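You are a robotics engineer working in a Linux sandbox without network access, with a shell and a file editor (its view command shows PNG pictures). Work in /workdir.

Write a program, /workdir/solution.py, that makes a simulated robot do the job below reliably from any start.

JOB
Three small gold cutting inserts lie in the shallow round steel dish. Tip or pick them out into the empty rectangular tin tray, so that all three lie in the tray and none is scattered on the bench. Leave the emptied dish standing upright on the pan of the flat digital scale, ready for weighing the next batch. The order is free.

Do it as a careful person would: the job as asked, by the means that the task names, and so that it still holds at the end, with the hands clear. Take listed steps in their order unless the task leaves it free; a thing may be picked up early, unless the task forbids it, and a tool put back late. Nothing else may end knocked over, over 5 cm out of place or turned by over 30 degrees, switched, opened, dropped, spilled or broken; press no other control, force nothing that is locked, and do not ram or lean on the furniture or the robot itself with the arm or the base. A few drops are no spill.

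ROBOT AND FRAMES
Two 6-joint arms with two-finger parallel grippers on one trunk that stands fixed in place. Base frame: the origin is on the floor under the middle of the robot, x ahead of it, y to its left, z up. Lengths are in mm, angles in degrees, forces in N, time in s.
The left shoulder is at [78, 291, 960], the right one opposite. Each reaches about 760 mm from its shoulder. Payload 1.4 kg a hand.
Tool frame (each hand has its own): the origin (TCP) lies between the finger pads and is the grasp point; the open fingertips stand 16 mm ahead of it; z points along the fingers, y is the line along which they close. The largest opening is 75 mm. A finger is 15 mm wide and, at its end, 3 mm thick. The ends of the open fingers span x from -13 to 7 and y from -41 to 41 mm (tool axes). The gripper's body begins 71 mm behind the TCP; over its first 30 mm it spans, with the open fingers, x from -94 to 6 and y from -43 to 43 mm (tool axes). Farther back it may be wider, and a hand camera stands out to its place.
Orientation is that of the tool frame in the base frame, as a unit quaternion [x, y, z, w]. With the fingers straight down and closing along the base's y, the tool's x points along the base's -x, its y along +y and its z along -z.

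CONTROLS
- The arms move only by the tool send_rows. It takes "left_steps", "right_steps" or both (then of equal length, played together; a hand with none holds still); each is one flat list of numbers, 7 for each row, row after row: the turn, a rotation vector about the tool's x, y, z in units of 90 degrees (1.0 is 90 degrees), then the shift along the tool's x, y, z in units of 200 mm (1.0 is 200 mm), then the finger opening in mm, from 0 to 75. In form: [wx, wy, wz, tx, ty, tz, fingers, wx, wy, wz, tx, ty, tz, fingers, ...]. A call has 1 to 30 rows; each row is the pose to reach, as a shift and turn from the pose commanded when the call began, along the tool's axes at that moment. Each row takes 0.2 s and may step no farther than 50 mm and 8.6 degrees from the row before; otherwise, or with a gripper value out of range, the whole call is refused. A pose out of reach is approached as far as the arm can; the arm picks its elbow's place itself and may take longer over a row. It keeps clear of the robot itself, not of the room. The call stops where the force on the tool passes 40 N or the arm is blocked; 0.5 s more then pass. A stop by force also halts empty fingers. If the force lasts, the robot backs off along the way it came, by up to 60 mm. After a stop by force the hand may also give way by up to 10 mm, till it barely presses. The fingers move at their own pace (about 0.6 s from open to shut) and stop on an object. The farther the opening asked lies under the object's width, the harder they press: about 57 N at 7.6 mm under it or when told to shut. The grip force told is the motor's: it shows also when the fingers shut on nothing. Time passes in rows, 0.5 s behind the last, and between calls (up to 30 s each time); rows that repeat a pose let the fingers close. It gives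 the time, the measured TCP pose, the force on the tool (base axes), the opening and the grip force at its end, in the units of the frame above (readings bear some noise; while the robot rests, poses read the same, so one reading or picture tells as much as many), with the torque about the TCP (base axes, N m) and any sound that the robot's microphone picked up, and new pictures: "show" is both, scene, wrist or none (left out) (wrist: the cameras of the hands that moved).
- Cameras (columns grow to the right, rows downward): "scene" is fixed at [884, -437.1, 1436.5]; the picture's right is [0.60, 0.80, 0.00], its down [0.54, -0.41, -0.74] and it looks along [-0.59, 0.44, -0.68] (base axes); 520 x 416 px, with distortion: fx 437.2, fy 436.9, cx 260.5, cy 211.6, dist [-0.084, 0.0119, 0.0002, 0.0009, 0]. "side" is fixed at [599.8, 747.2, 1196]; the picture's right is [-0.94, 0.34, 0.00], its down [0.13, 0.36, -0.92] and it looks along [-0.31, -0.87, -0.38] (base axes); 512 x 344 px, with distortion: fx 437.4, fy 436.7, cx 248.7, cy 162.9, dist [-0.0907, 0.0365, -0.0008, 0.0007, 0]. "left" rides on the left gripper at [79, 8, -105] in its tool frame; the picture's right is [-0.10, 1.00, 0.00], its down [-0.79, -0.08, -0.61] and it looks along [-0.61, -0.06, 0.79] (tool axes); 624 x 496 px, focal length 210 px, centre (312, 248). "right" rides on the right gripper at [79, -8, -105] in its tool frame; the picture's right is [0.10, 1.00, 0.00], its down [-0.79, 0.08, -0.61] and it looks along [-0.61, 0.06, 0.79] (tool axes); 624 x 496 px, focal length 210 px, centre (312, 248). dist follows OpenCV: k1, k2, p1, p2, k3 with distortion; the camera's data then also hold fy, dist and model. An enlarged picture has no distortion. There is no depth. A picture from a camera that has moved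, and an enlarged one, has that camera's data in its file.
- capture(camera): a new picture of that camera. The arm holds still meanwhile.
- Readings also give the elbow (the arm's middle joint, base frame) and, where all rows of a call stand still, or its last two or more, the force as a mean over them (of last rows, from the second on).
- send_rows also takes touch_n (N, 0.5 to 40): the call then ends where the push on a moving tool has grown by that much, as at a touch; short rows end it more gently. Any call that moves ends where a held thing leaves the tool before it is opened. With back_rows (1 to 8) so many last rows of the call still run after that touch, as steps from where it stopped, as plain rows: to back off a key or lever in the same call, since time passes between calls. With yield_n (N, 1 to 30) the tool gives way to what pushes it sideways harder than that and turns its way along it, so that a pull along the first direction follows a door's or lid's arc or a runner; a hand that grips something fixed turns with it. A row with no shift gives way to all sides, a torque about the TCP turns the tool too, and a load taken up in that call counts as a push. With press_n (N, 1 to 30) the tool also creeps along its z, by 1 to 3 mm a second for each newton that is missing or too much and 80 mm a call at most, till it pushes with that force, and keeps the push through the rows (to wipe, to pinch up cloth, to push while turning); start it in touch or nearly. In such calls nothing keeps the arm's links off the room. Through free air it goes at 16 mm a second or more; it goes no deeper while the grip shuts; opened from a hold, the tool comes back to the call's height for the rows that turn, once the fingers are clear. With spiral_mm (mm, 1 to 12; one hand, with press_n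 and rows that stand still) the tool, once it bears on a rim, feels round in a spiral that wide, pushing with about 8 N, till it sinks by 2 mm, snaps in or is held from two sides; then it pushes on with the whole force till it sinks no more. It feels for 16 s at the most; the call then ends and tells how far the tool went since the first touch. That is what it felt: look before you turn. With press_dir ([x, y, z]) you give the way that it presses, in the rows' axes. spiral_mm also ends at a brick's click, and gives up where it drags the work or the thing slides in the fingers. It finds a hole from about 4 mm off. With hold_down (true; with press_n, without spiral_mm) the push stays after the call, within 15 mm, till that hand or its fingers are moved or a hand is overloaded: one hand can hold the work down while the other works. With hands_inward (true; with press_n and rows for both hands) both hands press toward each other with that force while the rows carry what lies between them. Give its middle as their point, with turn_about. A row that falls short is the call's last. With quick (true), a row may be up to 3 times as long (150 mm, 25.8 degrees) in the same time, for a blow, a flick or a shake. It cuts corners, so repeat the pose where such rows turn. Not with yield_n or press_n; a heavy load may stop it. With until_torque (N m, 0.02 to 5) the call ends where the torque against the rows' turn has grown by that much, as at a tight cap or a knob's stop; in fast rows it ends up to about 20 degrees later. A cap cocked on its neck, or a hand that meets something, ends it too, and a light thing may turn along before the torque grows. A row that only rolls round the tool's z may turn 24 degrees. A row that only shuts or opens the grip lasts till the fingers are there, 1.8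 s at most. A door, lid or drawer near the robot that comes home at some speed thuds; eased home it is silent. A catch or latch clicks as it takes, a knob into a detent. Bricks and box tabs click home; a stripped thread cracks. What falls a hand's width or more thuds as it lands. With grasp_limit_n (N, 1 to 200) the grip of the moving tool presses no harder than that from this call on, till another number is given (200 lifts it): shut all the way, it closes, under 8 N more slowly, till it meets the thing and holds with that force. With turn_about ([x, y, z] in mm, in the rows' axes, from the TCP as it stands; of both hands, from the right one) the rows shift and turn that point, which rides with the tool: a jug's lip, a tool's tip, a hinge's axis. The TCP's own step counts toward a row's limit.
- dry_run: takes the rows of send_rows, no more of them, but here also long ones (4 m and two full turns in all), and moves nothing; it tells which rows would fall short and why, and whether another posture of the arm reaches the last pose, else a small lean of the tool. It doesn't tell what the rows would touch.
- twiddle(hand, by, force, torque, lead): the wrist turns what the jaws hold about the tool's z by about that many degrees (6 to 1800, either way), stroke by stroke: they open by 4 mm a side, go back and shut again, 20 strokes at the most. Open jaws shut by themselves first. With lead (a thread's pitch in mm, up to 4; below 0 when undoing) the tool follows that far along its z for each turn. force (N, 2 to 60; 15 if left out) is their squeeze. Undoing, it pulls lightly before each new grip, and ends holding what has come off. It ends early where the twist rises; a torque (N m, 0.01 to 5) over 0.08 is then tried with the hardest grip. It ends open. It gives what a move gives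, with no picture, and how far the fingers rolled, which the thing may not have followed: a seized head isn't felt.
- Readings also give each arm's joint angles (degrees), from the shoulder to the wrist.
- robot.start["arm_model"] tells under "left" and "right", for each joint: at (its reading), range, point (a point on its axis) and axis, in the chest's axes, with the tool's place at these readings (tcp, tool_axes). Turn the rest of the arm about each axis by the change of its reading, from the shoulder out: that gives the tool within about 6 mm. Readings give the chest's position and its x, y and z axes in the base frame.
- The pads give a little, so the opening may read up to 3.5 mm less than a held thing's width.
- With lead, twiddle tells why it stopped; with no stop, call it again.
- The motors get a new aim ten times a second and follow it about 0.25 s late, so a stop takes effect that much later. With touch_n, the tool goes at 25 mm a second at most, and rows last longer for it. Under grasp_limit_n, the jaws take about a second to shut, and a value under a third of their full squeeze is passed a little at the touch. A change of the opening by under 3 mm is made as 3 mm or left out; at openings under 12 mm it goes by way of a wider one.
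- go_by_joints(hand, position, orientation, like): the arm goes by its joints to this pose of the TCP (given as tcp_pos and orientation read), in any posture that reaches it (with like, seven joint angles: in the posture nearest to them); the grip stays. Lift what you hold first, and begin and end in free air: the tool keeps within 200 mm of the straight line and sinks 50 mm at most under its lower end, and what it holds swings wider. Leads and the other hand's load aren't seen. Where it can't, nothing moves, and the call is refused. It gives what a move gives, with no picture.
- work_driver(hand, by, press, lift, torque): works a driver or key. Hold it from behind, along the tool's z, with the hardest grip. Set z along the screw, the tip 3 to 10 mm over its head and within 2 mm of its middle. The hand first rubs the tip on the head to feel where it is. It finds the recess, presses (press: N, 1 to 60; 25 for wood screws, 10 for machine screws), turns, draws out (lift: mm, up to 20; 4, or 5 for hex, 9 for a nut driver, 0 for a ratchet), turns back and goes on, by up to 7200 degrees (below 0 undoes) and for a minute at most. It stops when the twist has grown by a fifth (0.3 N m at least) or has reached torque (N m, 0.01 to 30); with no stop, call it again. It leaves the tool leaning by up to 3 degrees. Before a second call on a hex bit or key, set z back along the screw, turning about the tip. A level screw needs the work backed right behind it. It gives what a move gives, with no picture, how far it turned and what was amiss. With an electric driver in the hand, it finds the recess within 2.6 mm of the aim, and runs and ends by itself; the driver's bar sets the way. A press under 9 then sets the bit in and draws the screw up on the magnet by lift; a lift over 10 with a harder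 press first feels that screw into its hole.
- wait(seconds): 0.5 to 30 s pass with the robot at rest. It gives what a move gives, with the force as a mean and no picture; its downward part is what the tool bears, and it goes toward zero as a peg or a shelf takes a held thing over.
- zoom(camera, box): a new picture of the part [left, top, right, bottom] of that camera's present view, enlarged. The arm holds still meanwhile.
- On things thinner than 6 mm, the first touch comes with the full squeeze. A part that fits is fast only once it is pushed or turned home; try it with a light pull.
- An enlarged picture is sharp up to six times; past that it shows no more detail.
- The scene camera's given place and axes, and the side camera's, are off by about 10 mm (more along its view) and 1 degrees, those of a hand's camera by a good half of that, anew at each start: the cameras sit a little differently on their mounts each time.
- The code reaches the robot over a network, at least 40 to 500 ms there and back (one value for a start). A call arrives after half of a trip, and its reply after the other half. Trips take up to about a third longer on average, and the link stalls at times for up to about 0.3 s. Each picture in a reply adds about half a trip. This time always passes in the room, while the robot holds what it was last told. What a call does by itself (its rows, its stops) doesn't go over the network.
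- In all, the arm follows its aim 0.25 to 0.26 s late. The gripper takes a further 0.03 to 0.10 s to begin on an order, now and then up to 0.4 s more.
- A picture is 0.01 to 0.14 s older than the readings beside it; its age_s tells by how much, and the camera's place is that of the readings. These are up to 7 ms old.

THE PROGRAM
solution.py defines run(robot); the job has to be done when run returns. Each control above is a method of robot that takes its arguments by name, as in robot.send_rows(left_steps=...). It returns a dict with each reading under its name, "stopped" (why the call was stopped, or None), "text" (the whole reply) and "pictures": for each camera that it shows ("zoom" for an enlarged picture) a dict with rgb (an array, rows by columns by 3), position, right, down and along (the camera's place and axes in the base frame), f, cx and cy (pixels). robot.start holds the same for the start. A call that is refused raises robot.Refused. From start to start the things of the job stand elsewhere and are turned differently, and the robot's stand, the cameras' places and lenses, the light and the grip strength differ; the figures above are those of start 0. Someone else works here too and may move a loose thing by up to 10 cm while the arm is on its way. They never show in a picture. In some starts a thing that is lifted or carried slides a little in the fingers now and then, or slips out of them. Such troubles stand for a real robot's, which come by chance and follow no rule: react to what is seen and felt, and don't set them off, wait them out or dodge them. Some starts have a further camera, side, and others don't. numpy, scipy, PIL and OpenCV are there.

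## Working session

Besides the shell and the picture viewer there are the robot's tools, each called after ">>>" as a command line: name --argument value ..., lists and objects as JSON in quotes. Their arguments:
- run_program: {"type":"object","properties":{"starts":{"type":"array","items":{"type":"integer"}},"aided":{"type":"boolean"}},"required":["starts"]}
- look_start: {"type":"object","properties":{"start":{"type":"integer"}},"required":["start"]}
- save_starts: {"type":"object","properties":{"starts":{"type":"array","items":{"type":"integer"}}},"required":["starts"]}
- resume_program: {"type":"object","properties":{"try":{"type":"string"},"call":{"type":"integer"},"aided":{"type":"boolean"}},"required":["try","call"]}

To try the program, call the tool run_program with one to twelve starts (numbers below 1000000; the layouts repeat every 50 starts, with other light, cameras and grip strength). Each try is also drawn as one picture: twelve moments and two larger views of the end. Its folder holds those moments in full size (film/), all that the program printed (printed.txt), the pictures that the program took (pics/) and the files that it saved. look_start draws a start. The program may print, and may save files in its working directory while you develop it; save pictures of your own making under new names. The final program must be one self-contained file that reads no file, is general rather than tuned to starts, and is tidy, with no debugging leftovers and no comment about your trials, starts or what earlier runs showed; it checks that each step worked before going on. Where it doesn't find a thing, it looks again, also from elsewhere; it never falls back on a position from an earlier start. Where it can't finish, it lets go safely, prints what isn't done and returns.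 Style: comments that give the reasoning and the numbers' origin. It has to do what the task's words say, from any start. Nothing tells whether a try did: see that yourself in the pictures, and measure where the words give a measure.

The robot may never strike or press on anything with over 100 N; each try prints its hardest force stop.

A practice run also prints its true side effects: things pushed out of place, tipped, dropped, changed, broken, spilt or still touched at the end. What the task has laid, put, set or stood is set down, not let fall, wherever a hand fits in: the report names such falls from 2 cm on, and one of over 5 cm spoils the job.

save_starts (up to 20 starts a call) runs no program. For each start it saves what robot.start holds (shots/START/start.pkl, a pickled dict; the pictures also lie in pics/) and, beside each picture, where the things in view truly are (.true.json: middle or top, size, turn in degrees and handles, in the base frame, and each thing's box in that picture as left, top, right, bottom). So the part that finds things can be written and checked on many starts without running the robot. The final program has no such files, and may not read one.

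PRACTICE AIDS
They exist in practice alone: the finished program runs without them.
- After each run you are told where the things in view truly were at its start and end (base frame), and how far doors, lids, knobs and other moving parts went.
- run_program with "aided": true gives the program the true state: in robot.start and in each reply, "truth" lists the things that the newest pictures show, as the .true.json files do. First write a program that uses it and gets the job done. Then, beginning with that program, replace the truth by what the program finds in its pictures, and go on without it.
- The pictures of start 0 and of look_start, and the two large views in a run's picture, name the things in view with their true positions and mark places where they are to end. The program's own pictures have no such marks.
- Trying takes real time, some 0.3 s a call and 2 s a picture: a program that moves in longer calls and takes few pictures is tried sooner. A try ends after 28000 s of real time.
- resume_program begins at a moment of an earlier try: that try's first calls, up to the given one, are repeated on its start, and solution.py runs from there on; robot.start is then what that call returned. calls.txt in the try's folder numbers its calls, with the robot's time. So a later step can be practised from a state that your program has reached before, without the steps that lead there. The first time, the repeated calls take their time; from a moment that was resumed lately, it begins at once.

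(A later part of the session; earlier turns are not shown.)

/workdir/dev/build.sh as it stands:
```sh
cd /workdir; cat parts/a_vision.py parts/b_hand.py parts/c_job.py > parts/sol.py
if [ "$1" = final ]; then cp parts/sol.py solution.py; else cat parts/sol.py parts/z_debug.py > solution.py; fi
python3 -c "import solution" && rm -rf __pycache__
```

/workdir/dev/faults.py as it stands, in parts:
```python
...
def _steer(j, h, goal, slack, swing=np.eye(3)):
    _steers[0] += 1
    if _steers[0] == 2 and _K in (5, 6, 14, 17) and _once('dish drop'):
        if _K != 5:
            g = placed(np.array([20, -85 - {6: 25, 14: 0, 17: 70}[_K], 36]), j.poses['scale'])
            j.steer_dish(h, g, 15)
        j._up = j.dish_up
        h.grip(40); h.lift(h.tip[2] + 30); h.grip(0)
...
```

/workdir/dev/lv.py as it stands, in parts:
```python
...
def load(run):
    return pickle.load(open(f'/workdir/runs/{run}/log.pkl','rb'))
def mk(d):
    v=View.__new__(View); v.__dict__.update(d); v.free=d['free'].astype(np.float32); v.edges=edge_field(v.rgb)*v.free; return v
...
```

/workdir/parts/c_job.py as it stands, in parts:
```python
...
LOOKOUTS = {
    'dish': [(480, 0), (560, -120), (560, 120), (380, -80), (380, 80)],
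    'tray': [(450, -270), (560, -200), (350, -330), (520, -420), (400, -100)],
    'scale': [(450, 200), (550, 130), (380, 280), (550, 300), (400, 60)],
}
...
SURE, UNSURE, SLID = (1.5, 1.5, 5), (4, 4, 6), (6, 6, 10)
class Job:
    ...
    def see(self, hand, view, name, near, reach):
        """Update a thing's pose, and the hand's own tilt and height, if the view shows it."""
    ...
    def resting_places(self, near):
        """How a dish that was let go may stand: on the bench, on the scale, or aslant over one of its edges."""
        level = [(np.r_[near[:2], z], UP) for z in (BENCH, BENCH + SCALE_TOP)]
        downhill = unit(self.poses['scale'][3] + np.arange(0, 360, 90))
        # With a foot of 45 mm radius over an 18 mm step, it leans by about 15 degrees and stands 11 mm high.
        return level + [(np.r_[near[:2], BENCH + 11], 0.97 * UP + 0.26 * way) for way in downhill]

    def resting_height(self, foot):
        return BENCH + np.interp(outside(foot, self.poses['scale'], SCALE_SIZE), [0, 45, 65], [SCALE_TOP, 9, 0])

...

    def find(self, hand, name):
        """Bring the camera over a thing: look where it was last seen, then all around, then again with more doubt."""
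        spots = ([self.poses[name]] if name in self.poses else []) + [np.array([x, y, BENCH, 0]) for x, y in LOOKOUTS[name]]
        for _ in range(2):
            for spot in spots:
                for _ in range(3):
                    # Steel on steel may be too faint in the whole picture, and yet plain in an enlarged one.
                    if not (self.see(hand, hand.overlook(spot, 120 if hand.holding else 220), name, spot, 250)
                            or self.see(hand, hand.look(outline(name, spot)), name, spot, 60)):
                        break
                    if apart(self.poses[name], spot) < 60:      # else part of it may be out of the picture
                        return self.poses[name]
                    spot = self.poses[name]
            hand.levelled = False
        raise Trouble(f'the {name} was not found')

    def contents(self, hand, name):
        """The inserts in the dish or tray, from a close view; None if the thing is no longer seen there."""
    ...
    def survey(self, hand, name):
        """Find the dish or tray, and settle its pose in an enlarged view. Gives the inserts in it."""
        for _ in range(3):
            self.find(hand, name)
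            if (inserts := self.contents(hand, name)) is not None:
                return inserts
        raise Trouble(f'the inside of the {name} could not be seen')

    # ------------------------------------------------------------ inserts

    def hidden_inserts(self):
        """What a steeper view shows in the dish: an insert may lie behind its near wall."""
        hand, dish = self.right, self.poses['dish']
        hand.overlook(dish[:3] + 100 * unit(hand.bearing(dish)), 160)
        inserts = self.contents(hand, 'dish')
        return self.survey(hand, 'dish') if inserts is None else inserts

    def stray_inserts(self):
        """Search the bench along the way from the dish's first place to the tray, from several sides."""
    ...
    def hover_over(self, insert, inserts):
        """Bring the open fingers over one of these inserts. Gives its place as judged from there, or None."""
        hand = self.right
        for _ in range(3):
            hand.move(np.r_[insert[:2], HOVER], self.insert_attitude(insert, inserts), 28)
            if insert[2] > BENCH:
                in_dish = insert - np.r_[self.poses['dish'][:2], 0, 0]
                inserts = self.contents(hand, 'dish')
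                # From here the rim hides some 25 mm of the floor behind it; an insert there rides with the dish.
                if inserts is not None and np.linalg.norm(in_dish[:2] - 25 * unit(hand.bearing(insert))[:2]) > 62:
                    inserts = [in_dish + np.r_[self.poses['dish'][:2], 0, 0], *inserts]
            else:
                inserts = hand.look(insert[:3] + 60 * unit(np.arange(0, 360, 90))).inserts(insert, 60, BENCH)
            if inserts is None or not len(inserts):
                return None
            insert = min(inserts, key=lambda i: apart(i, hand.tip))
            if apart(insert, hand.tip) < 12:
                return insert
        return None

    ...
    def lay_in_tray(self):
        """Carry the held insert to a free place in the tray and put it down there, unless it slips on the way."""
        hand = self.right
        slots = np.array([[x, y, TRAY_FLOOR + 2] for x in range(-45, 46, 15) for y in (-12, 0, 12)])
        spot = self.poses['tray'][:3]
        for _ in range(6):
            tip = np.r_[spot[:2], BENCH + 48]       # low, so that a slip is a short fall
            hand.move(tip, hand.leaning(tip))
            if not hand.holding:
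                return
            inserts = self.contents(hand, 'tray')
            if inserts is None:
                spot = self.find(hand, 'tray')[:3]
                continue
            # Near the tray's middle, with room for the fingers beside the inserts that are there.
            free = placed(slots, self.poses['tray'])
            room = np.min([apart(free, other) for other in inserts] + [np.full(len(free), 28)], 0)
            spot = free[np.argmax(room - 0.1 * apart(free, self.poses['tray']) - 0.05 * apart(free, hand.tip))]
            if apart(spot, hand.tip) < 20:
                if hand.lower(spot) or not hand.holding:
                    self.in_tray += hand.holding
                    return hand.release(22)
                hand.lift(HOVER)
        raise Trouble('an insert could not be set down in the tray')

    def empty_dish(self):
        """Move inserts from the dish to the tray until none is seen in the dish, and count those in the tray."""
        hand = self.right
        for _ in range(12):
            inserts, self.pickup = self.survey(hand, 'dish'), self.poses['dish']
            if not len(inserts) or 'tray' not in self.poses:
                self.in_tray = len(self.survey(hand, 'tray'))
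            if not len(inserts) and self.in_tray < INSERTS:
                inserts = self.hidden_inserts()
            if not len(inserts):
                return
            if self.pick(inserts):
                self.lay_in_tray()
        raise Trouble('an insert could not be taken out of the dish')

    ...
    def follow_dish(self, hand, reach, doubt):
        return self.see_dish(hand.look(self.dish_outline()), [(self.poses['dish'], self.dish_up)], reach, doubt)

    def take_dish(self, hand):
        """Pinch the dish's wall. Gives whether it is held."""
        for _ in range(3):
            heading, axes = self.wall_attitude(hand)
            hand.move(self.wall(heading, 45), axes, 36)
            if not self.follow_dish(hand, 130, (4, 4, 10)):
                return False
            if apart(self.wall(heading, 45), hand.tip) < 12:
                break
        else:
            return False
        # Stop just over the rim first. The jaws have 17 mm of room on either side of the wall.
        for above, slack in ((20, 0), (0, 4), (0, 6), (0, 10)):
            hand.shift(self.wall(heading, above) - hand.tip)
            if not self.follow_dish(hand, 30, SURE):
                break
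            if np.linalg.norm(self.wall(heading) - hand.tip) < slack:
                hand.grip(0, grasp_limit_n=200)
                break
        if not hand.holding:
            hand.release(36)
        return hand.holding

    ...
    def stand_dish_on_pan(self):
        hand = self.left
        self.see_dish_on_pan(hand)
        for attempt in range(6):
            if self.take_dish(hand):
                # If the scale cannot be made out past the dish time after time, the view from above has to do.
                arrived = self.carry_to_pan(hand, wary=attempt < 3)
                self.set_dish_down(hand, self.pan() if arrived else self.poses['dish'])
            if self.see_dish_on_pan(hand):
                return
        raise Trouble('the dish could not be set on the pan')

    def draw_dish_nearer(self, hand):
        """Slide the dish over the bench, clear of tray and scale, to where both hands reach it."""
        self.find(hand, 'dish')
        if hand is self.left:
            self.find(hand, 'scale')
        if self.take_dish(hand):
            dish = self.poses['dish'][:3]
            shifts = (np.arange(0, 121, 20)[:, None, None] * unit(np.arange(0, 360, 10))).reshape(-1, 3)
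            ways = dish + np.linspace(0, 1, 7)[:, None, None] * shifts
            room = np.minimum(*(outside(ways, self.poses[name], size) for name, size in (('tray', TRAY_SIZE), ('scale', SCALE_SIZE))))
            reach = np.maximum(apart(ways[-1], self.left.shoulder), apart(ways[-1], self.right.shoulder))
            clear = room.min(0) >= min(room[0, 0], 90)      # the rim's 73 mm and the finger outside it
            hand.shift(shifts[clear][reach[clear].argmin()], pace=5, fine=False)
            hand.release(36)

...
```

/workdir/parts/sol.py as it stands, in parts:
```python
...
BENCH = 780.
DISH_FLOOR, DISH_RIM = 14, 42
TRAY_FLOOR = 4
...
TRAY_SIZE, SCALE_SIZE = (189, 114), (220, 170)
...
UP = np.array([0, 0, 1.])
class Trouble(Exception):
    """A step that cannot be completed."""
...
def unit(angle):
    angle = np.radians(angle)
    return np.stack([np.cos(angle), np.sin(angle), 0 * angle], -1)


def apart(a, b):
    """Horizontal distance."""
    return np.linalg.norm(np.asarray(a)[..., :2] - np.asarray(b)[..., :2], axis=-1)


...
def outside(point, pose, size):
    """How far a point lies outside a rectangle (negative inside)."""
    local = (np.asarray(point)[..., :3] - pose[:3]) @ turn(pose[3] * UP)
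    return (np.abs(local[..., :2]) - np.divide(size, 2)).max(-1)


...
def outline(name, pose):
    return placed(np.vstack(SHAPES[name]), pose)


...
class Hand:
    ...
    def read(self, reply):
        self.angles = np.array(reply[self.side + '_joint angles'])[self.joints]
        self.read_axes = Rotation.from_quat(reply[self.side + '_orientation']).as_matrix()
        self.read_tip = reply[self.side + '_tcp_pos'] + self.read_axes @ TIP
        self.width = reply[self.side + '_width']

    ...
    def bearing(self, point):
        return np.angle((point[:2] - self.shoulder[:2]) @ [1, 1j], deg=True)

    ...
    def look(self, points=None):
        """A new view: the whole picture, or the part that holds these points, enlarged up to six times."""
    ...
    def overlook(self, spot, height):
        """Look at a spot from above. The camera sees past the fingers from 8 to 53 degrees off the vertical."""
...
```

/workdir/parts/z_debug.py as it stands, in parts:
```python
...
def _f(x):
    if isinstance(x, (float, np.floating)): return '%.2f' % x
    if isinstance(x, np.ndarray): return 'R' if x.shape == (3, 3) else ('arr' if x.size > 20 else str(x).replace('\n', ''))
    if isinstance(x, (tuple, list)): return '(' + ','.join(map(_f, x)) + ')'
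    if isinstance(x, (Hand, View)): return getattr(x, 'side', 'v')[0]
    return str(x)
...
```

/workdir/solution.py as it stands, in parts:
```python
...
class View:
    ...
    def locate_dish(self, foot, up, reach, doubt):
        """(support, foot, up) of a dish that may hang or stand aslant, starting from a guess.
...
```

View /workdir/view/a.png

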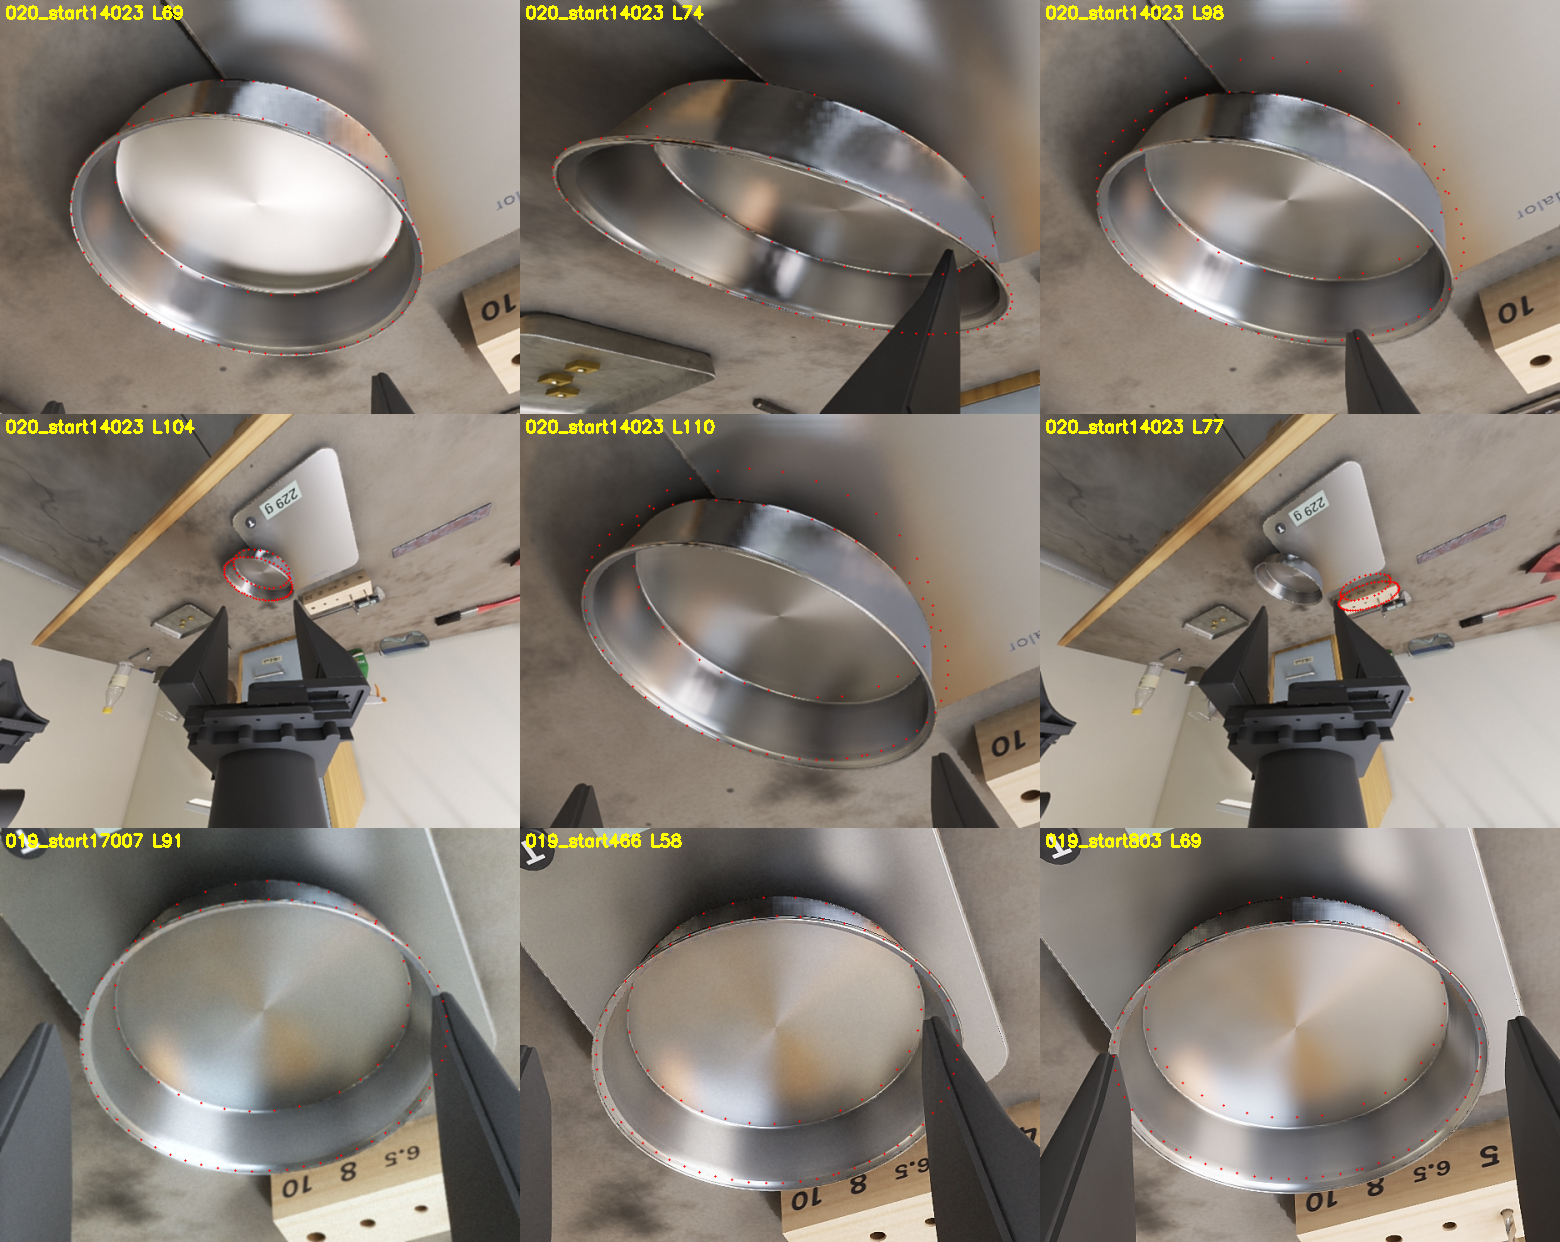

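```bash
cd /workdir && python3 - <<'EOF'
p='parts/c_job.py'; s=open(p).read()
a=s.index("        # With a foot of 45 mm radius over an 18 mm step"); b=s.index("    def resting_height")
s=s[:a]+'''        # With a foot of 45 mm radius over an 18 mm step, it leans by 12 to 28 degrees.
        return level + [(np.r_[near[:2], BENCH + 45 * sine], cosine * UP + sine * way)
                        for cosine, sine, _ in unit(np.array([15, 25])) for way in downhill]

'''+s[b:]
a=s.index("    def find(self, hand, name):"); b=s.index("    # ------------------------------------------------------------ inserts")
s=s[:a]+'''    def inspect(self, hand, name, near):
        """An enlarged view of a thing, which settles its pose; None if the thing is not seen there."""
        view = hand.look(outline(name, near))
        return view if self.see(hand, view, name, near, 130) else None

    def find(self, hand, name):
        """Bring the camera over a thing, and give an enlarged view of it.

        Look where it was last seen, then all around, then once more with less trust in the hand's own tilt.
        """
        spots = [self.poses[name]] if name in self.poses else []
        spots += [np.array([x, y, BENCH, 0]) for x, y in LOOKOUTS[name]]
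        for _ in range(2):
            for spot in spots:
                for _ in range(3):      # far from the spot looked at, part of it may be out of the picture
                    seen = self.see(hand, hand.overlook(spot, 120 if hand.holding else 220), name, spot, 250)
                    before, spot = spot, self.poses[name] if seen else spot
                    if apart(spot, before) < 60:
                        break
                # Steel on steel may be too faint in the whole picture, so the enlarged one has the last word.
                if view := self.inspect(hand, name, spot):
                    return view
            hand.levelled = False
        raise Trouble(f'the {name} was not found')

    def inserts_in(self, name, view):
        pose = self.poses[name]
        if name == 'dish':
            return view.inserts(pose, 62, pose[2] + DISH_FLOOR)
        inserts = view.inserts(pose, 110, pose[2] + TRAY_FLOOR)
        return inserts[outside(inserts, pose, TRAY_SIZE) < -2]

    def survey(self, hand, name):
        return self.inserts_in(name, self.find(hand, name))

'''+s[b:]
s=s.replace('''        inserts = self.contents(hand, 'dish')
        return self.survey(hand, 'dish') if inserts is None else inserts
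''','''        return self.inserts_in('dish', self.inspect(hand, 'dish', dish) or self.find(hand, 'dish'))
''')
s=s.replace('''                inserts = self.contents(hand, 'dish')
                # From here the rim hides some 25 mm of the floor behind it; an insert there rides with the dish.
                if inserts is not None and np.linalg.norm(in_dish[:2] - 25 * unit(hand.bearing(insert))[:2]) > 62:
''','''                if not (view := self.inspect(hand, 'dish', self.poses['dish'])):
                    return None
                inserts = self.inserts_in('dish', view)
                # From here the rim hides some 25 mm of the floor behind it; an insert there rides with the dish.
                if apart(in_dish, 25 * unit(hand.bearing(insert))) > 62:
''')
s=s.replace("            if inserts is None or not len(inserts):\n                return None","            if not len(inserts):\n                return None")
s=s.replace('''            inserts = self.contents(hand, 'tray')
            if inserts is None:
                spot = self.find(hand, 'tray')[:3]
                continue
''','''            inserts = self.inserts_in('tray', self.inspect(hand, 'tray', self.poses['tray']) or self.find(hand, 'tray'))
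''')
s=s.replace('''        self.survey(hand, 'dish')
        self.find(hand, 'scale')''','''        self.find(hand, 'dish')
        self.find(hand, 'scale')''')
s=s.replace("for attempt in range(6):","for attempt in range(10):")
open(p,'w').write(s)
EOF
sed -n '/def lay_in_tray/,/def empty_dish/p' parts/c_job.py
```

```text
    def lay_in_tray(self):
        """Carry the held insert to a free place in the tray and put it down there, unless it slips on the way."""
        hand = self.right
        slots = np.array([[x, y, TRAY_FLOOR + 2] for x in range(-45, 46, 15) for y in (-12, 0, 12)])
        spot = self.poses['tray'][:3]
        for _ in range(6):
            tip = np.r_[spot[:2], BENCH + 48]       # low, so that a slip is a short fall
            hand.move(tip, hand.leaning(tip))
            if not hand.holding:
                return
            inserts = self.inserts_in('tray', self.inspect(hand, 'tray', self.poses['tray']) or self.find(hand, 'tray'))
            # Near the tray's middle, with room for the fingers beside the inserts that are there.
            free = placed(slots, self.poses['tray'])
            room = np.min([apart(free, other) for other in inserts] + [np.full(len(free), 28)], 0)
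            spot = free[np.argmax(room - 0.1 * apart(free, self.poses['tray']) - 0.05 * apart(free, hand.tip))]
            if apart(spot, hand.tip) < 20:
                if hand.lower(spot) or not hand.holding:
                    self.in_tray += hand.holding
                    return hand.release(22)
                hand.lift(HOVER)
        raise Trouble('an insert could not be set down in the tray')

    def empty_dish(self):
```

```bash
cd /workdir && python3 - <<'EOF'
p='parts/c_job.py'; s=open(p).read()
s=s.replace("return view if self.see(hand, view, name, near, 130) else None","return view if self.see(hand, view, name, near, 60) else None")
s=s.replace("if not self.follow_dish(hand, 130, (4, 4, 10)):","if not self.follow_dish(hand, 60, (4, 4, 10)):")
open(p,'w').write(s)
p='dev/faults.py'; s=open(p).read()
s=s.replace("_K in (5, 6, 14, 17)","_K in (5, 6, 14, 17, 19, 20)").replace("{6: 25, 14: 0, 17: 70}","{6: 25, 14: 0, 17: 70, 19: -12, 20: -6}")
open(p,'w').write(s)
p='parts/z_debug.py'; s=open(p).read()
s=s.replace("    if isinstance(x, (Hand, View)): return getattr(x, 'side', 'v')[0]","    if isinstance(x, (Hand, View)): return getattr(x, 'side', 'v')[0]")
open(p,'w').write(s)
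EOF
sh dev/build.sh; cat > dev/one2.py <<'EOF'
import sys; sys.path.insert(0,'/workdir/dev')
from lv import *
np.set_printoptions(precision=1,suppress=True,linewidth=200)
# re-run the resting-place hypotheses on a logged own-frame view (level hypothesis entry gives the bench frame)
L=load('020_start14023')
for k,near in ((93,[513.9,26.6]),(105,[517.5,25.4]),(75,[513,45.9])):
    name,d,a,r=L[k]; v=mk(d); v.tip=v.tip+np.r_[near,780]
    j=Job.__new__(Job); j.poses={'scale':np.array([503.4,120.1,780,-2.7])}
    for g in j.resting_places(np.array(near)):
        s,f,u=v.locate_dish(*g,min(a[2],60) if a[2]<200 else 250,UNSURE); print(k,'%.2f'%s,f,np.degrees(np.arcsin(u[:2])),'rest %.0f'%j.resting_height(f))
EOF
python3 dev/one2.py; (cd /tmp && for sc in 0,tray,60,-60 0,slipD,100; do timeout 250 python3 /workdir/dev/mock.py $sc 2>&1 | tail -3; done); cat dev/faults.py >> solution.py
```

```text
93 0.39 [511.5  11.3 798.1] [-6.4  0.7] rest 793
93 0.37 [503.8  15.1 806.3] [-4.  -0.4] rest 794
93 0.26 [491.9  15.6 799.9] [13.5 -2.1] rest 794
93 0.25 [502.8  10.2 794.9] [ 0.7 13.1] rest 793
93 0.44 [524.1  10.6 793.8] [-15.  -1.] rest 793
93 0.52 [504.   35.6 799.6] [ -5.  -17.4] rest 798
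93 0.22 [541.1  12.8 800.5] [21.  -4.1] rest 794
93 0.25 [497.9   3.1 824.3] [-3.7 23.4] rest 792
93 0.44 [531.   12.7 792.4] [-21.2  -4.2] rest 794
93 0.82 [504.4  34.7 806.6] [ -1.6 -24.6] rest 798
105 0.43 [522.2  20.4 768.4] [ -3.6 -10.1] rest 795
105 0.40 [511.3  25.4 778.6] [ -1.9 -11.7] rest 796
105 0.27 [558.8  -7.2 769.9] [15.7 -3.9] rest 790
105 0.26 [508.    5.2 787.9] [ 2.5 10.4] rest 792
105 0.44 [525.2  14.5 791.7] [-15.8  -1.5] rest 794
105 0.51 [518.3  28.1 785.5] [ -2.5 -20. ] rest 797
105 0.27 [574.8  38.4 767.4] [23.8 -7.6] rest 798
105 0.25 [499.4   5.5 814.6] [-1.6 24.6] rest 792
105 0.45 [529.9  15.5 791.8] [-21.2  -3.8] rest 794
105 0.82 [503.8  39.2 805.5] [ -1.3 -24.9] rest 798
75 0.47 [517.7  13.2 764.9] [-0.2 -6.8] rest 794
75 0.49 [506.2  15.5 803.7] [-2.3  0.1] rest 794
75 0.56 [675.9 135.  766.2] [12.3 -3.7] rest 782
75 0.55 [ 496.7 -208.3  819. ] [2.5 7.9] rest 780
75 0.54 [518.7  12.9 796. ] [-15.2   1.5] rest 794
75 0.58 [507.1  30.8 788.8] [ -3.1 -16.1] rest 797
75 0.61 [702.4 144.4 759.2] [19.  -2.4] rest 780
75 0.45 [ 468.5 -159.4  870.1] [ 3.  19.5] rest 780
75 0.54 [526.1  14.5 799.8] [-24.6  -1.4] rest 794
75 0.68 [508.4  31.4 795.8] [ -0.6 -23.9] rest 797
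calls 151 cpu 38 picks 3 takes 1 stops 0

tray [True, True, True] dish-pan [-1.   1.9  0. ] ['EVENT tray', 'dish grip 68.14360933409618 25.516334684520075', 'dish falls 0 tilt [-0.1  0.4]']
calls 164 cpu 60 picks 3 takes 2 stops 1

tray [True, True, True] dish-pan [-1.1  2.2  0. ] ['dish grip 68.3030089864748 25.230637528145508', 'EVENT slipD', 'dish falls 37 tilt [-0.1 -0.2]', 'dish grip 68.18313957125856 25.11533531056284', 'dish falls 0 tilt [0.2 0.5]']
```

>>> run_program --starts '[14023,19008,20017,19032,20026,7005]' --aided true

```text
start 14023: the program ran to its end; ended at 378 s after 183 calls; force stops 0; side effects: none; picture: runs/021_start14023/film.png
truly, at the start (base frame, mm): carbide turning insert middle [515.0, -48.0, 796.0], turned -90.0 degrees; tin tray top [554.0, -277.0, 783.0], turned -90.0 degrees; carbide turning insert middle [515.0, -92.0, 796.0], turned -90.0 degrees; carbide turning insert middle [554.0, -70.0, 796.0], turned -90.0 degrees; steel parts dish middle [530.0, -70.0, 801.0], turned -90.0 degrees; parts scale pan top [518.0, 130.0, 798.0], turned -90.0 degrees; parts scale tare button middle [414.0, 75.0, 799.0], slid to -0.0 (shut 0.0, open 2.0); tin tray middle [554.0, -277.0, 789.0], turned -90.0 degrees; parts scale middle [500.0, 130.0, 789.0], turned -90.0 degrees; centre punch middle [750.0, -281.0, 785.0], turned -22.0 degrees
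truly, at the end (base frame, mm): carbide turning insert middle [552.0, -308.0, 786.0], turned -143.0 degrees; tin tray top [554.0, -277.0, 783.0], turned -90.0 degrees; carbide turning insert middle [553.0, -279.0, 786.0], turned -140.0 degrees; carbide turning insert middle [549.0, -248.0, 786.0], turned -137.0 degrees; steel parts dish middle [527.0, 127.0, 819.0], turned -89.0 degrees; parts scale pan top [519.0, 131.0, 798.0], turned -90.0 degrees; tin tray middle [554.0, -277.0, 789.0], turned -90.0 degrees; parts scale tare button middle [415.0, 76.0, 799.0], slid to -0.0 (shut 0.0, open 2.0); parts scale middle [501.0, 131.0, 789.0], turned -90.0 degrees; flat steel bar middle [635.0, 350.0, 782.0], turned -85.0 degrees; vice jaw middle [335.0, 750.0, 850.0], slid to 0.0 (shut 0.0, open 80.0); vice screw bar middle [260.0, 750.0, 826.0], turned to 0.0 degrees (shut 0.0, open 200.0); 4 mm twist drill bit middle [675.0, 210.0, 827.0], turned 90.0 degrees; 5 mm twist drill bit middle [675.0, 180.0, 833.0], turned -145.0 degrees
truly, parts that move: parts scale tare button slides from 0 (shut) to 2 (open) mm: -0 at the start, -0 to -0 on the way, -0 at the end; vice jaw slides from 0 (shut) to 80 (open) mm: 0 at the start, 0 to 0 on the way, 0 at the end; vice screw bar turns from 0 (shut) to 200 (open) degrees: 0 at the start, 0 to 0 on the way, 0 at the end; caliper slider slides from 0 (shut) to 140 (open) mm: 0 at the start, 0 to 0 on the way, 0 at the end; left tool rest slides from 0 (shut) to 14 (open) mm: 0 at the start, 0 to 0 on the way, 0 at the end
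calls 183 cpu 96 picks 3 takes 2 stops 0

start 19008: the program ran to its end; ended at 388 s after 186 calls; force stops 0; side effects: none; picture: runs/021_start19008/film.png
truly, at the start (base frame, mm): carbide turning insert middle [465.0, 2.0, 796.0], turned -90.0 degrees; tin tray top [517.0, -284.0, 783.0], turned -58.0 degrees; carbide turning insert middle [465.0, -42.0, 796.0], turned -90.0 degrees; carbide turning insert middle [504.0, -20.0, 796.0], turned -90.0 degrees; steel parts dish middle [480.0, -20.0, 801.0], turned -90.0 degrees; parts scale pan top [468.0, 180.0, 798.0], turned -90.0 degrees; tin tray middle [517.0, -284.0, 789.0], turned -58.0 degrees; vice jaw middle [285.0, 800.0, 850.0], slid to 0.0 (shut 0.0, open 80.0); parts scale tare button middle [364.0, 125.0, 799.0], slid to -0.0 (shut 0.0, open 2.0); flat steel bar middle [585.0, 400.0, 782.0], turned -85.0 degrees; parts scale middle [450.0, 180.0, 789.0], turned -90.0 degrees; vice screw bar middle [210.0, 800.0, 826.0], turned to 0.0 degrees (shut 0.0, open 200.0); 4 mm twist drill bit middle [625.0, 260.0, 827.0], turned 90.0 degrees
truly, at the end (base frame, mm): carbide turning insert middle [499.0, -259.0, 786.0], turned -133.0 degrees; tin tray top [517.0, -284.0, 783.0], turned -58.0 degrees; carbide turning insert middle [517.0, -288.0, 786.0], turned -138.0 degrees; carbide turning insert middle [522.0, -319.0, 786.0], turned -139.0 degrees; steel parts dish middle [474.0, 178.0, 819.0], turned -88.0 degrees; parts scale pan top [468.0, 180.0, 798.0], turned -90.0 degrees; parts scale tare button middle [364.0, 125.0, 799.0], slid to -0.0 (shut 0.0, open 2.0); parts scale middle [450.0, 180.0, 789.0], turned -90.0 degrees; tin tray middle [517.0, -284.0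, 789.0], turned -58.0 degrees; flat steel bar middle [585.0, 400.0, 782.0], turned -85.0 degrees; 4 mm twist drill bit middle [625.0, 260.0, 827.0], turned 90.0 degrees; 5 mm twist drill bit middle [625.0, 230.0, 833.0], turned -145.0 degrees; drill stand middle [625.0, 200.0, 800.0], turned -90.0 degrees; cut-off axle rod middle [555.0, -600.0, 786.0], turned -87.0 degrees; cut-off bolt middle [599.0, -598.0, 785.0], turned -70.0 degrees
truly, parts that move: vice jaw slides from 0 (shut) to 80 (open) mm: 0 at the start, 0 to 0 on the way, 0 at the end; parts scale tare button slides from 0 (shut) to 2 (open) mm: -0 at the start, -0 to -0 on the way, -0 at the end; vice screw bar turns from 0 (shut) to 200 (open) degrees: 0 at the start, 0 to 0 on the way, 0 at the end; caliper slider slides from 0 (shut) to 140 (open) mm: 0 at the start, 0 to 0 on the way, 0 at the end; left tool rest slides from 0 (shut) to 14 (open) mm: 0 at the start, 0 to 0 on the way, 0 at the end
calls 186 cpu 95 picks 3 takes 2 stops 0

start 20017: the program ran to its end; ended at 385 s after 172 calls; force stops 0; side effects: none; picture: runs/021_start20017/film.png
truly, at the start (base frame, mm): carbide turning insert middle [465.0, 52.0, 796.0], turned -90.0 degrees; tin tray top [504.0, -266.0, 783.0], turned 34.0 degrees; carbide turning insert middle [465.0, 8.0, 796.0], turned -90.0 degrees; carbide turning insert middle [504.0, 30.0, 796.0], turned -90.0 degrees; steel parts dish middle [480.0, 30.0, 801.0], turned -90.0 degrees; parts scale pan top [468.0, 230.0, 798.0], turned -90.0 degrees; parts scale tare button middle [364.0, 175.0, 799.0], slid to -0.0 (shut 0.0, open 2.0); parts scale middle [450.0, 230.0, 789.0], turned -90.0 degrees; tin tray middle [504.0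, -266.0, 789.0], turned 34.0 degrees; 5 mm twist drill bit middle [625.0, 280.0, 833.0], turned -145.0 degrees; drill stand middle [625.0, 250.0, 800.0], turned -90.0 degrees
truly, at the end (base frame, mm): carbide turning insert middle [484.0, -268.0, 786.0], turned -135.0 degrees; tin tray top [504.0, -267.0, 783.0], turned 34.0 degrees; carbide turning insert middle [501.0, -270.0, 786.0], turned -135.0 degrees; carbide turning insert middle [521.0, -240.0, 786.0], turned -131.0 degrees; steel parts dish middle [472.0, 227.0, 819.0], turned -86.0 degrees; parts scale pan top [468.0, 230.0, 798.0], turned -90.0 degrees; parts scale tare button middle [364.0, 175.0, 799.0], slid to -0.0 (shut 0.0, open 2.0); parts scale middle [450.0, 230.0, 789.0], turned -90.0 degrees; tin tray middle [504.0, -267.0, 789.0], turned 34.0 degrees; flat steel bar middle [585.0, 450.0, 782.0], turned -85.0 degrees; 4 mm twist drill bit middle [625.0, 310.0, 827.0], turned 90.0 degrees; 5 mm twist drill bit middle [625.0, 280.0, 833.0], turned -145.0 degrees; cut-off axle rod middle [555.0, -550.0, 786.0], turned -87.0 degrees; drill stand middle [625.0, 250.0, 800.0], turned -90.0 degrees; cut-off bolt middle [599.0, -548.0, 785.0], turned -70.0 degrees
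truly, parts that move: parts scale tare button slides from 0 (shut) to 2 (open) mm: -0 at the start, -0 to -0 on the way, -0 at the end; caliper slider slides from 0 (shut) to 140 (open) mm: 0 at the start, 0 to 0 on the way, 0 at the end; left tool rest slides from 0 (shut) to 14 (open) mm: 0 at the start, 0 to 0 on the way, 0 at the end
calls 172 cpu 116 picks 3 takes 2 stops 0

start 19032: the program ran to its end; ended at 422 s after 185 calls; force stops 0; side effects: none; picture: runs/021_start19032/film.png
truly, at the start (base frame, mm): carbide turning insert middle [465.0, -48.0, 796.0], turned -90.0 degrees; tin tray top [543.0, -365.0, 783.0], turned -105.0 degrees; carbide turning insert middle [465.0, -92.0, 796.0], turned -90.0 degrees; carbide turning insert middle [504.0, -70.0, 796.0], turned -90.0 degrees; steel parts dish middle [480.0, -70.0, 801.0], turned -90.0 degrees; parts scale pan top [468.0, 130.0, 798.0], turned -90.0 degrees; parts scale tare button middle [364.0, 75.0, 799.0], slid to -0.0 (shut 0.0, open 2.0); parts scale middle [450.0, 130.0, 789.0], turned -90.0 degrees; tin tray middle [543.0, -365.0, 789.0], turned -105.0 degrees; 5 mm twist drill bit middle [625.0, 180.0, 833.0], turned -145.0 degrees; drill stand middle [625.0, 150.0, 800.0], turned -90.0 degrees; 4 mm twist drill bit middle [625.0, 210.0, 827.0], turned 90.0 degrees
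truly, at the end (base frame, mm): carbide turning insert middle [548.0, -335.0, 786.0], turned -145.0 degrees; tin tray top [543.0, -364.0, 783.0], turned -105.0 degrees; carbide turning insert middle [540.0, -366.0, 786.0], turned -149.0 degrees; carbide turning insert middle [533.0, -396.0, 786.0], turned -152.0 degrees; steel parts dish middle [472.0, 126.0, 819.0], turned -85.0 degrees; parts scale pan top [468.0, 130.0, 798.0], turned -90.0 degrees; tin tray middle [543.0, -364.0, 789.0], turned -105.0 degrees; parts scale middle [450.0, 130.0, 789.0], turned -90.0 degrees; parts scale tare button middle [364.0, 75.0, 799.0], slid to -0.0 (shut 0.0, open 2.0); flat steel bar middle [585.0, 350.0, 782.0], turned -85.0 degrees; 4 mm twist drill bit middle [625.0, 210.0, 827.0], turned 90.0 degrees; 5 mm twist drill bit middle [625.0, 180.0, 833.0], turned -145.0 degrees; vice jaw middle [285.0, 750.0, 850.0], slid to 0.0 (shut 0.0, open 80.0); drill stand middle [625.0, 150.0, 800.0], turned -90.0 degrees; vice screw bar middle [210.0, 750.0, 826.0], turned to 0.0 degrees (shut 0.0, open 200.0)
truly, parts that move: parts scale tare button slides from 0 (shut) to 2 (open) mm: -0 at the start, -0 to -0 on the way, -0 at the end; vice jaw slides from 0 (shut) to 80 (open) mm: 0 at the start, 0 to 0 on the way, 0 at the end; vice screw bar turns from 0 (shut) to 200 (open) degrees: 0 at the start, 0 to 0 on the way, 0 at the end; caliper slider slides from 0 (shut) to 140 (open) mm: 0 at the start, 0 to 0 on the way, 0 at the end; left tool rest slides from 0 (shut) to 14 (open) mm: 0 at the start, 0 to 0 on the way, 0 at the end; left eye shield turns from 0 (shut) to 95 (open) degrees: -0 at the start, -0 to -0 on the way, -0 at the end; left tool rest knob turns from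 0 (shut) to 90 (open) degrees: 0 at the start, 0 to 0 on the way, 0 at the end
calls 185 cpu 95 picks 3 takes 2 stops 0

start 20026: the program ran to its end; ended at 343 s after 190 calls; force stops 0; side effects: none; picture: runs/021_start20026/film.png
truly, at the start (base frame, mm): carbide turning insert middle [465.0, -48.0, 796.0], turned -90.0 degrees; tin tray top [416.0, -340.0, 783.0], turned 70.0 degrees; carbide turning insert middle [465.0, -92.0, 796.0], turned -90.0 degrees; carbide turning insert middle [504.0, -70.0, 796.0], turned -90.0 degrees; steel parts dish middle [480.0, -70.0, 801.0], turned -90.0 degrees; parts scale pan top [468.0, 130.0, 798.0], turned -90.0 degrees; parts scale tare button middle [364.0, 75.0, 799.0], slid to -0.0 (shut 0.0, open 2.0); tin tray middle [416.0, -340.0, 789.0], turned 70.0 degrees; parts scale middle [450.0, 130.0, 789.0], turned -90.0 degrees; 5 mm twist drill bit middle [625.0, 180.0, 833.0], turned -145.0 degrees; drill stand middle [625.0, 150.0, 800.0], turned -90.0 degrees; centre punch middle [700.0, -281.0, 785.0], turned -22.0 degrees; 4 mm twist drill bit middle [625.0, 210.0, 827.0], turned 90.0 degrees
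truly, at the end (base frame, mm): carbide turning insert middle [425.0, -311.0, 786.0], turned -144.0 degrees; tin tray top [416.0, -340.0, 783.0], turned 70.0 degrees; carbide turning insert middle [419.0, -341.0, 786.0], turned -148.0 degrees; carbide turning insert middle [406.0, -369.0, 786.0], turned -153.0 degrees; steel parts dish middle [472.0, 128.0, 819.0], turned -82.0 degrees; parts scale pan top [468.0, 131.0, 798.0], turned -90.0 degrees; tin tray middle [416.0, -340.0, 789.0], turned 70.0 degrees; parts scale middle [450.0, 131.0, 789.0], turned -90.0 degrees; parts scale tare button middle [364.0, 76.0, 799.0], slid to -0.0 (shut 0.0, open 2.0); flat steel bar middle [585.0, 350.0, 782.0], turned -85.0 degrees; 4 mm twist drill bit middle [625.0, 210.0, 827.0], turned 90.0 degrees; 5 mm twist drill bit middle [625.0, 180.0, 833.0], turned -145.0 degrees; vice jaw middle [285.0, 750.0, 850.0], slid to 0.0 (shut 0.0, open 80.0); drill stand middle [625.0, 150.0, 800.0], turned -90.0 degrees; vice screw bar middle [210.0, 750.0, 826.0], turned to 0.0 degrees (shut 0.0, open 200.0)
truly, parts that move: parts scale tare button slides from 0 (shut) to 2 (open) mm: -0 at the start, -0 to -0 on the way, -0 at the end; vice jaw slides from 0 (shut) to 80 (open) mm: 0 at the start, 0 to 0 on the way, 0 at the end; vice screw bar turns from 0 (shut) to 200 (open) degrees: 0 at the start, 0 to 0 on the way, 0 at the end; caliper slider slides from 0 (shut) to 140 (open) mm: 0 at the start, 0 to 0 on the way, 0 at the end
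calls 190 cpu 108 picks 3 takes 2 stops 0

start 7005: the program ran to its end; ended at 316 s after 190 calls; force stops 0; side effects: none; picture: runs/021_start7005/film.png
truly, at the start (base frame, mm): carbide turning insert middle [515.0, -48.0, 796.0], turned -90.0 degrees; tin tray top [570.0, -345.0, 783.0], turned -107.0 degrees; carbide turning insert middle [515.0, -92.0, 796.0], turned -90.0 degrees; carbide turning insert middle [554.0, -70.0, 796.0], turned -90.0 degrees; steel parts dish middle [530.0, -70.0, 801.0], turned -90.0 degrees; parts scale pan top [518.0, 130.0, 798.0], turned -90.0 degrees; parts scale tare button middle [414.0, 75.0, 799.0], slid to -0.0 (shut 0.0, open 2.0); parts scale middle [500.0, 130.0, 789.0], turned -90.0 degrees; tin tray middle [570.0, -345.0, 789.0], turned -107.0 degrees
truly, at the end (base frame, mm): carbide turning insert middle [575.0, -316.0, 786.0], turned -141.0 degrees; tin tray top [570.0, -345.0, 783.0], turned -107.0 degrees; carbide turning insert middle [570.0, -345.0, 786.0], turned -144.0 degrees; carbide turning insert middle [558.0, -376.0, 786.0], turned -147.0 degrees; steel parts dish middle [527.0, 128.0, 819.0], turned -74.0 degrees; parts scale pan top [518.0, 130.0, 798.0], turned -90.0 degrees; tin tray middle [570.0, -345.0, 789.0], turned -107.0 degrees; parts scale tare button middle [414.0, 75.0, 799.0], slid to -0.0 (shut 0.0, open 2.0); parts scale middle [500.0, 130.0, 789.0], turned -90.0 degrees; flat steel bar middle [635.0, 350.0, 782.0], turned -85.0 degrees; 4 mm twist drill bit middle [675.0, 210.0, 827.0], turned 90.0 degrees; 5 mm twist drill bit middle [675.0, 180.0, 833.0], turned -145.0 degrees
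truly, parts that move: parts scale tare button slides from 0 (shut) to 2 (open) mm: -0 at the start, -0 to -0 on the way, -0 at the end; vice jaw slides from 0 (shut) to 80 (open) mm: 0 at the start, 0 to 0 on the way, 0 at the end; vice screw bar turns from 0 (shut) to 200 (open) degrees: 0 at the start, 0 to 0 on the way, 0 at the end; caliper slider slides from 0 (shut) to 140 (open) mm: 0 at the start, 0 to 0 on the way, 0 at the end; left tool rest slides from 0 (shut) to 14 (open) mm: 0 at the start, 0 to 0 on the way, 0 at the end; left eye shield turns from 0 (shut) to 95 (open) degrees: -0 at the start, -0 to -0 on the way, -0 at the end; left tool rest knob turns from 0 (shut) to 90 (open) degrees: 0 at the start, 0 to 0 on the way, 0 at the end
calls 190 cpu 56 picks 4 takes 2 stops 0
```

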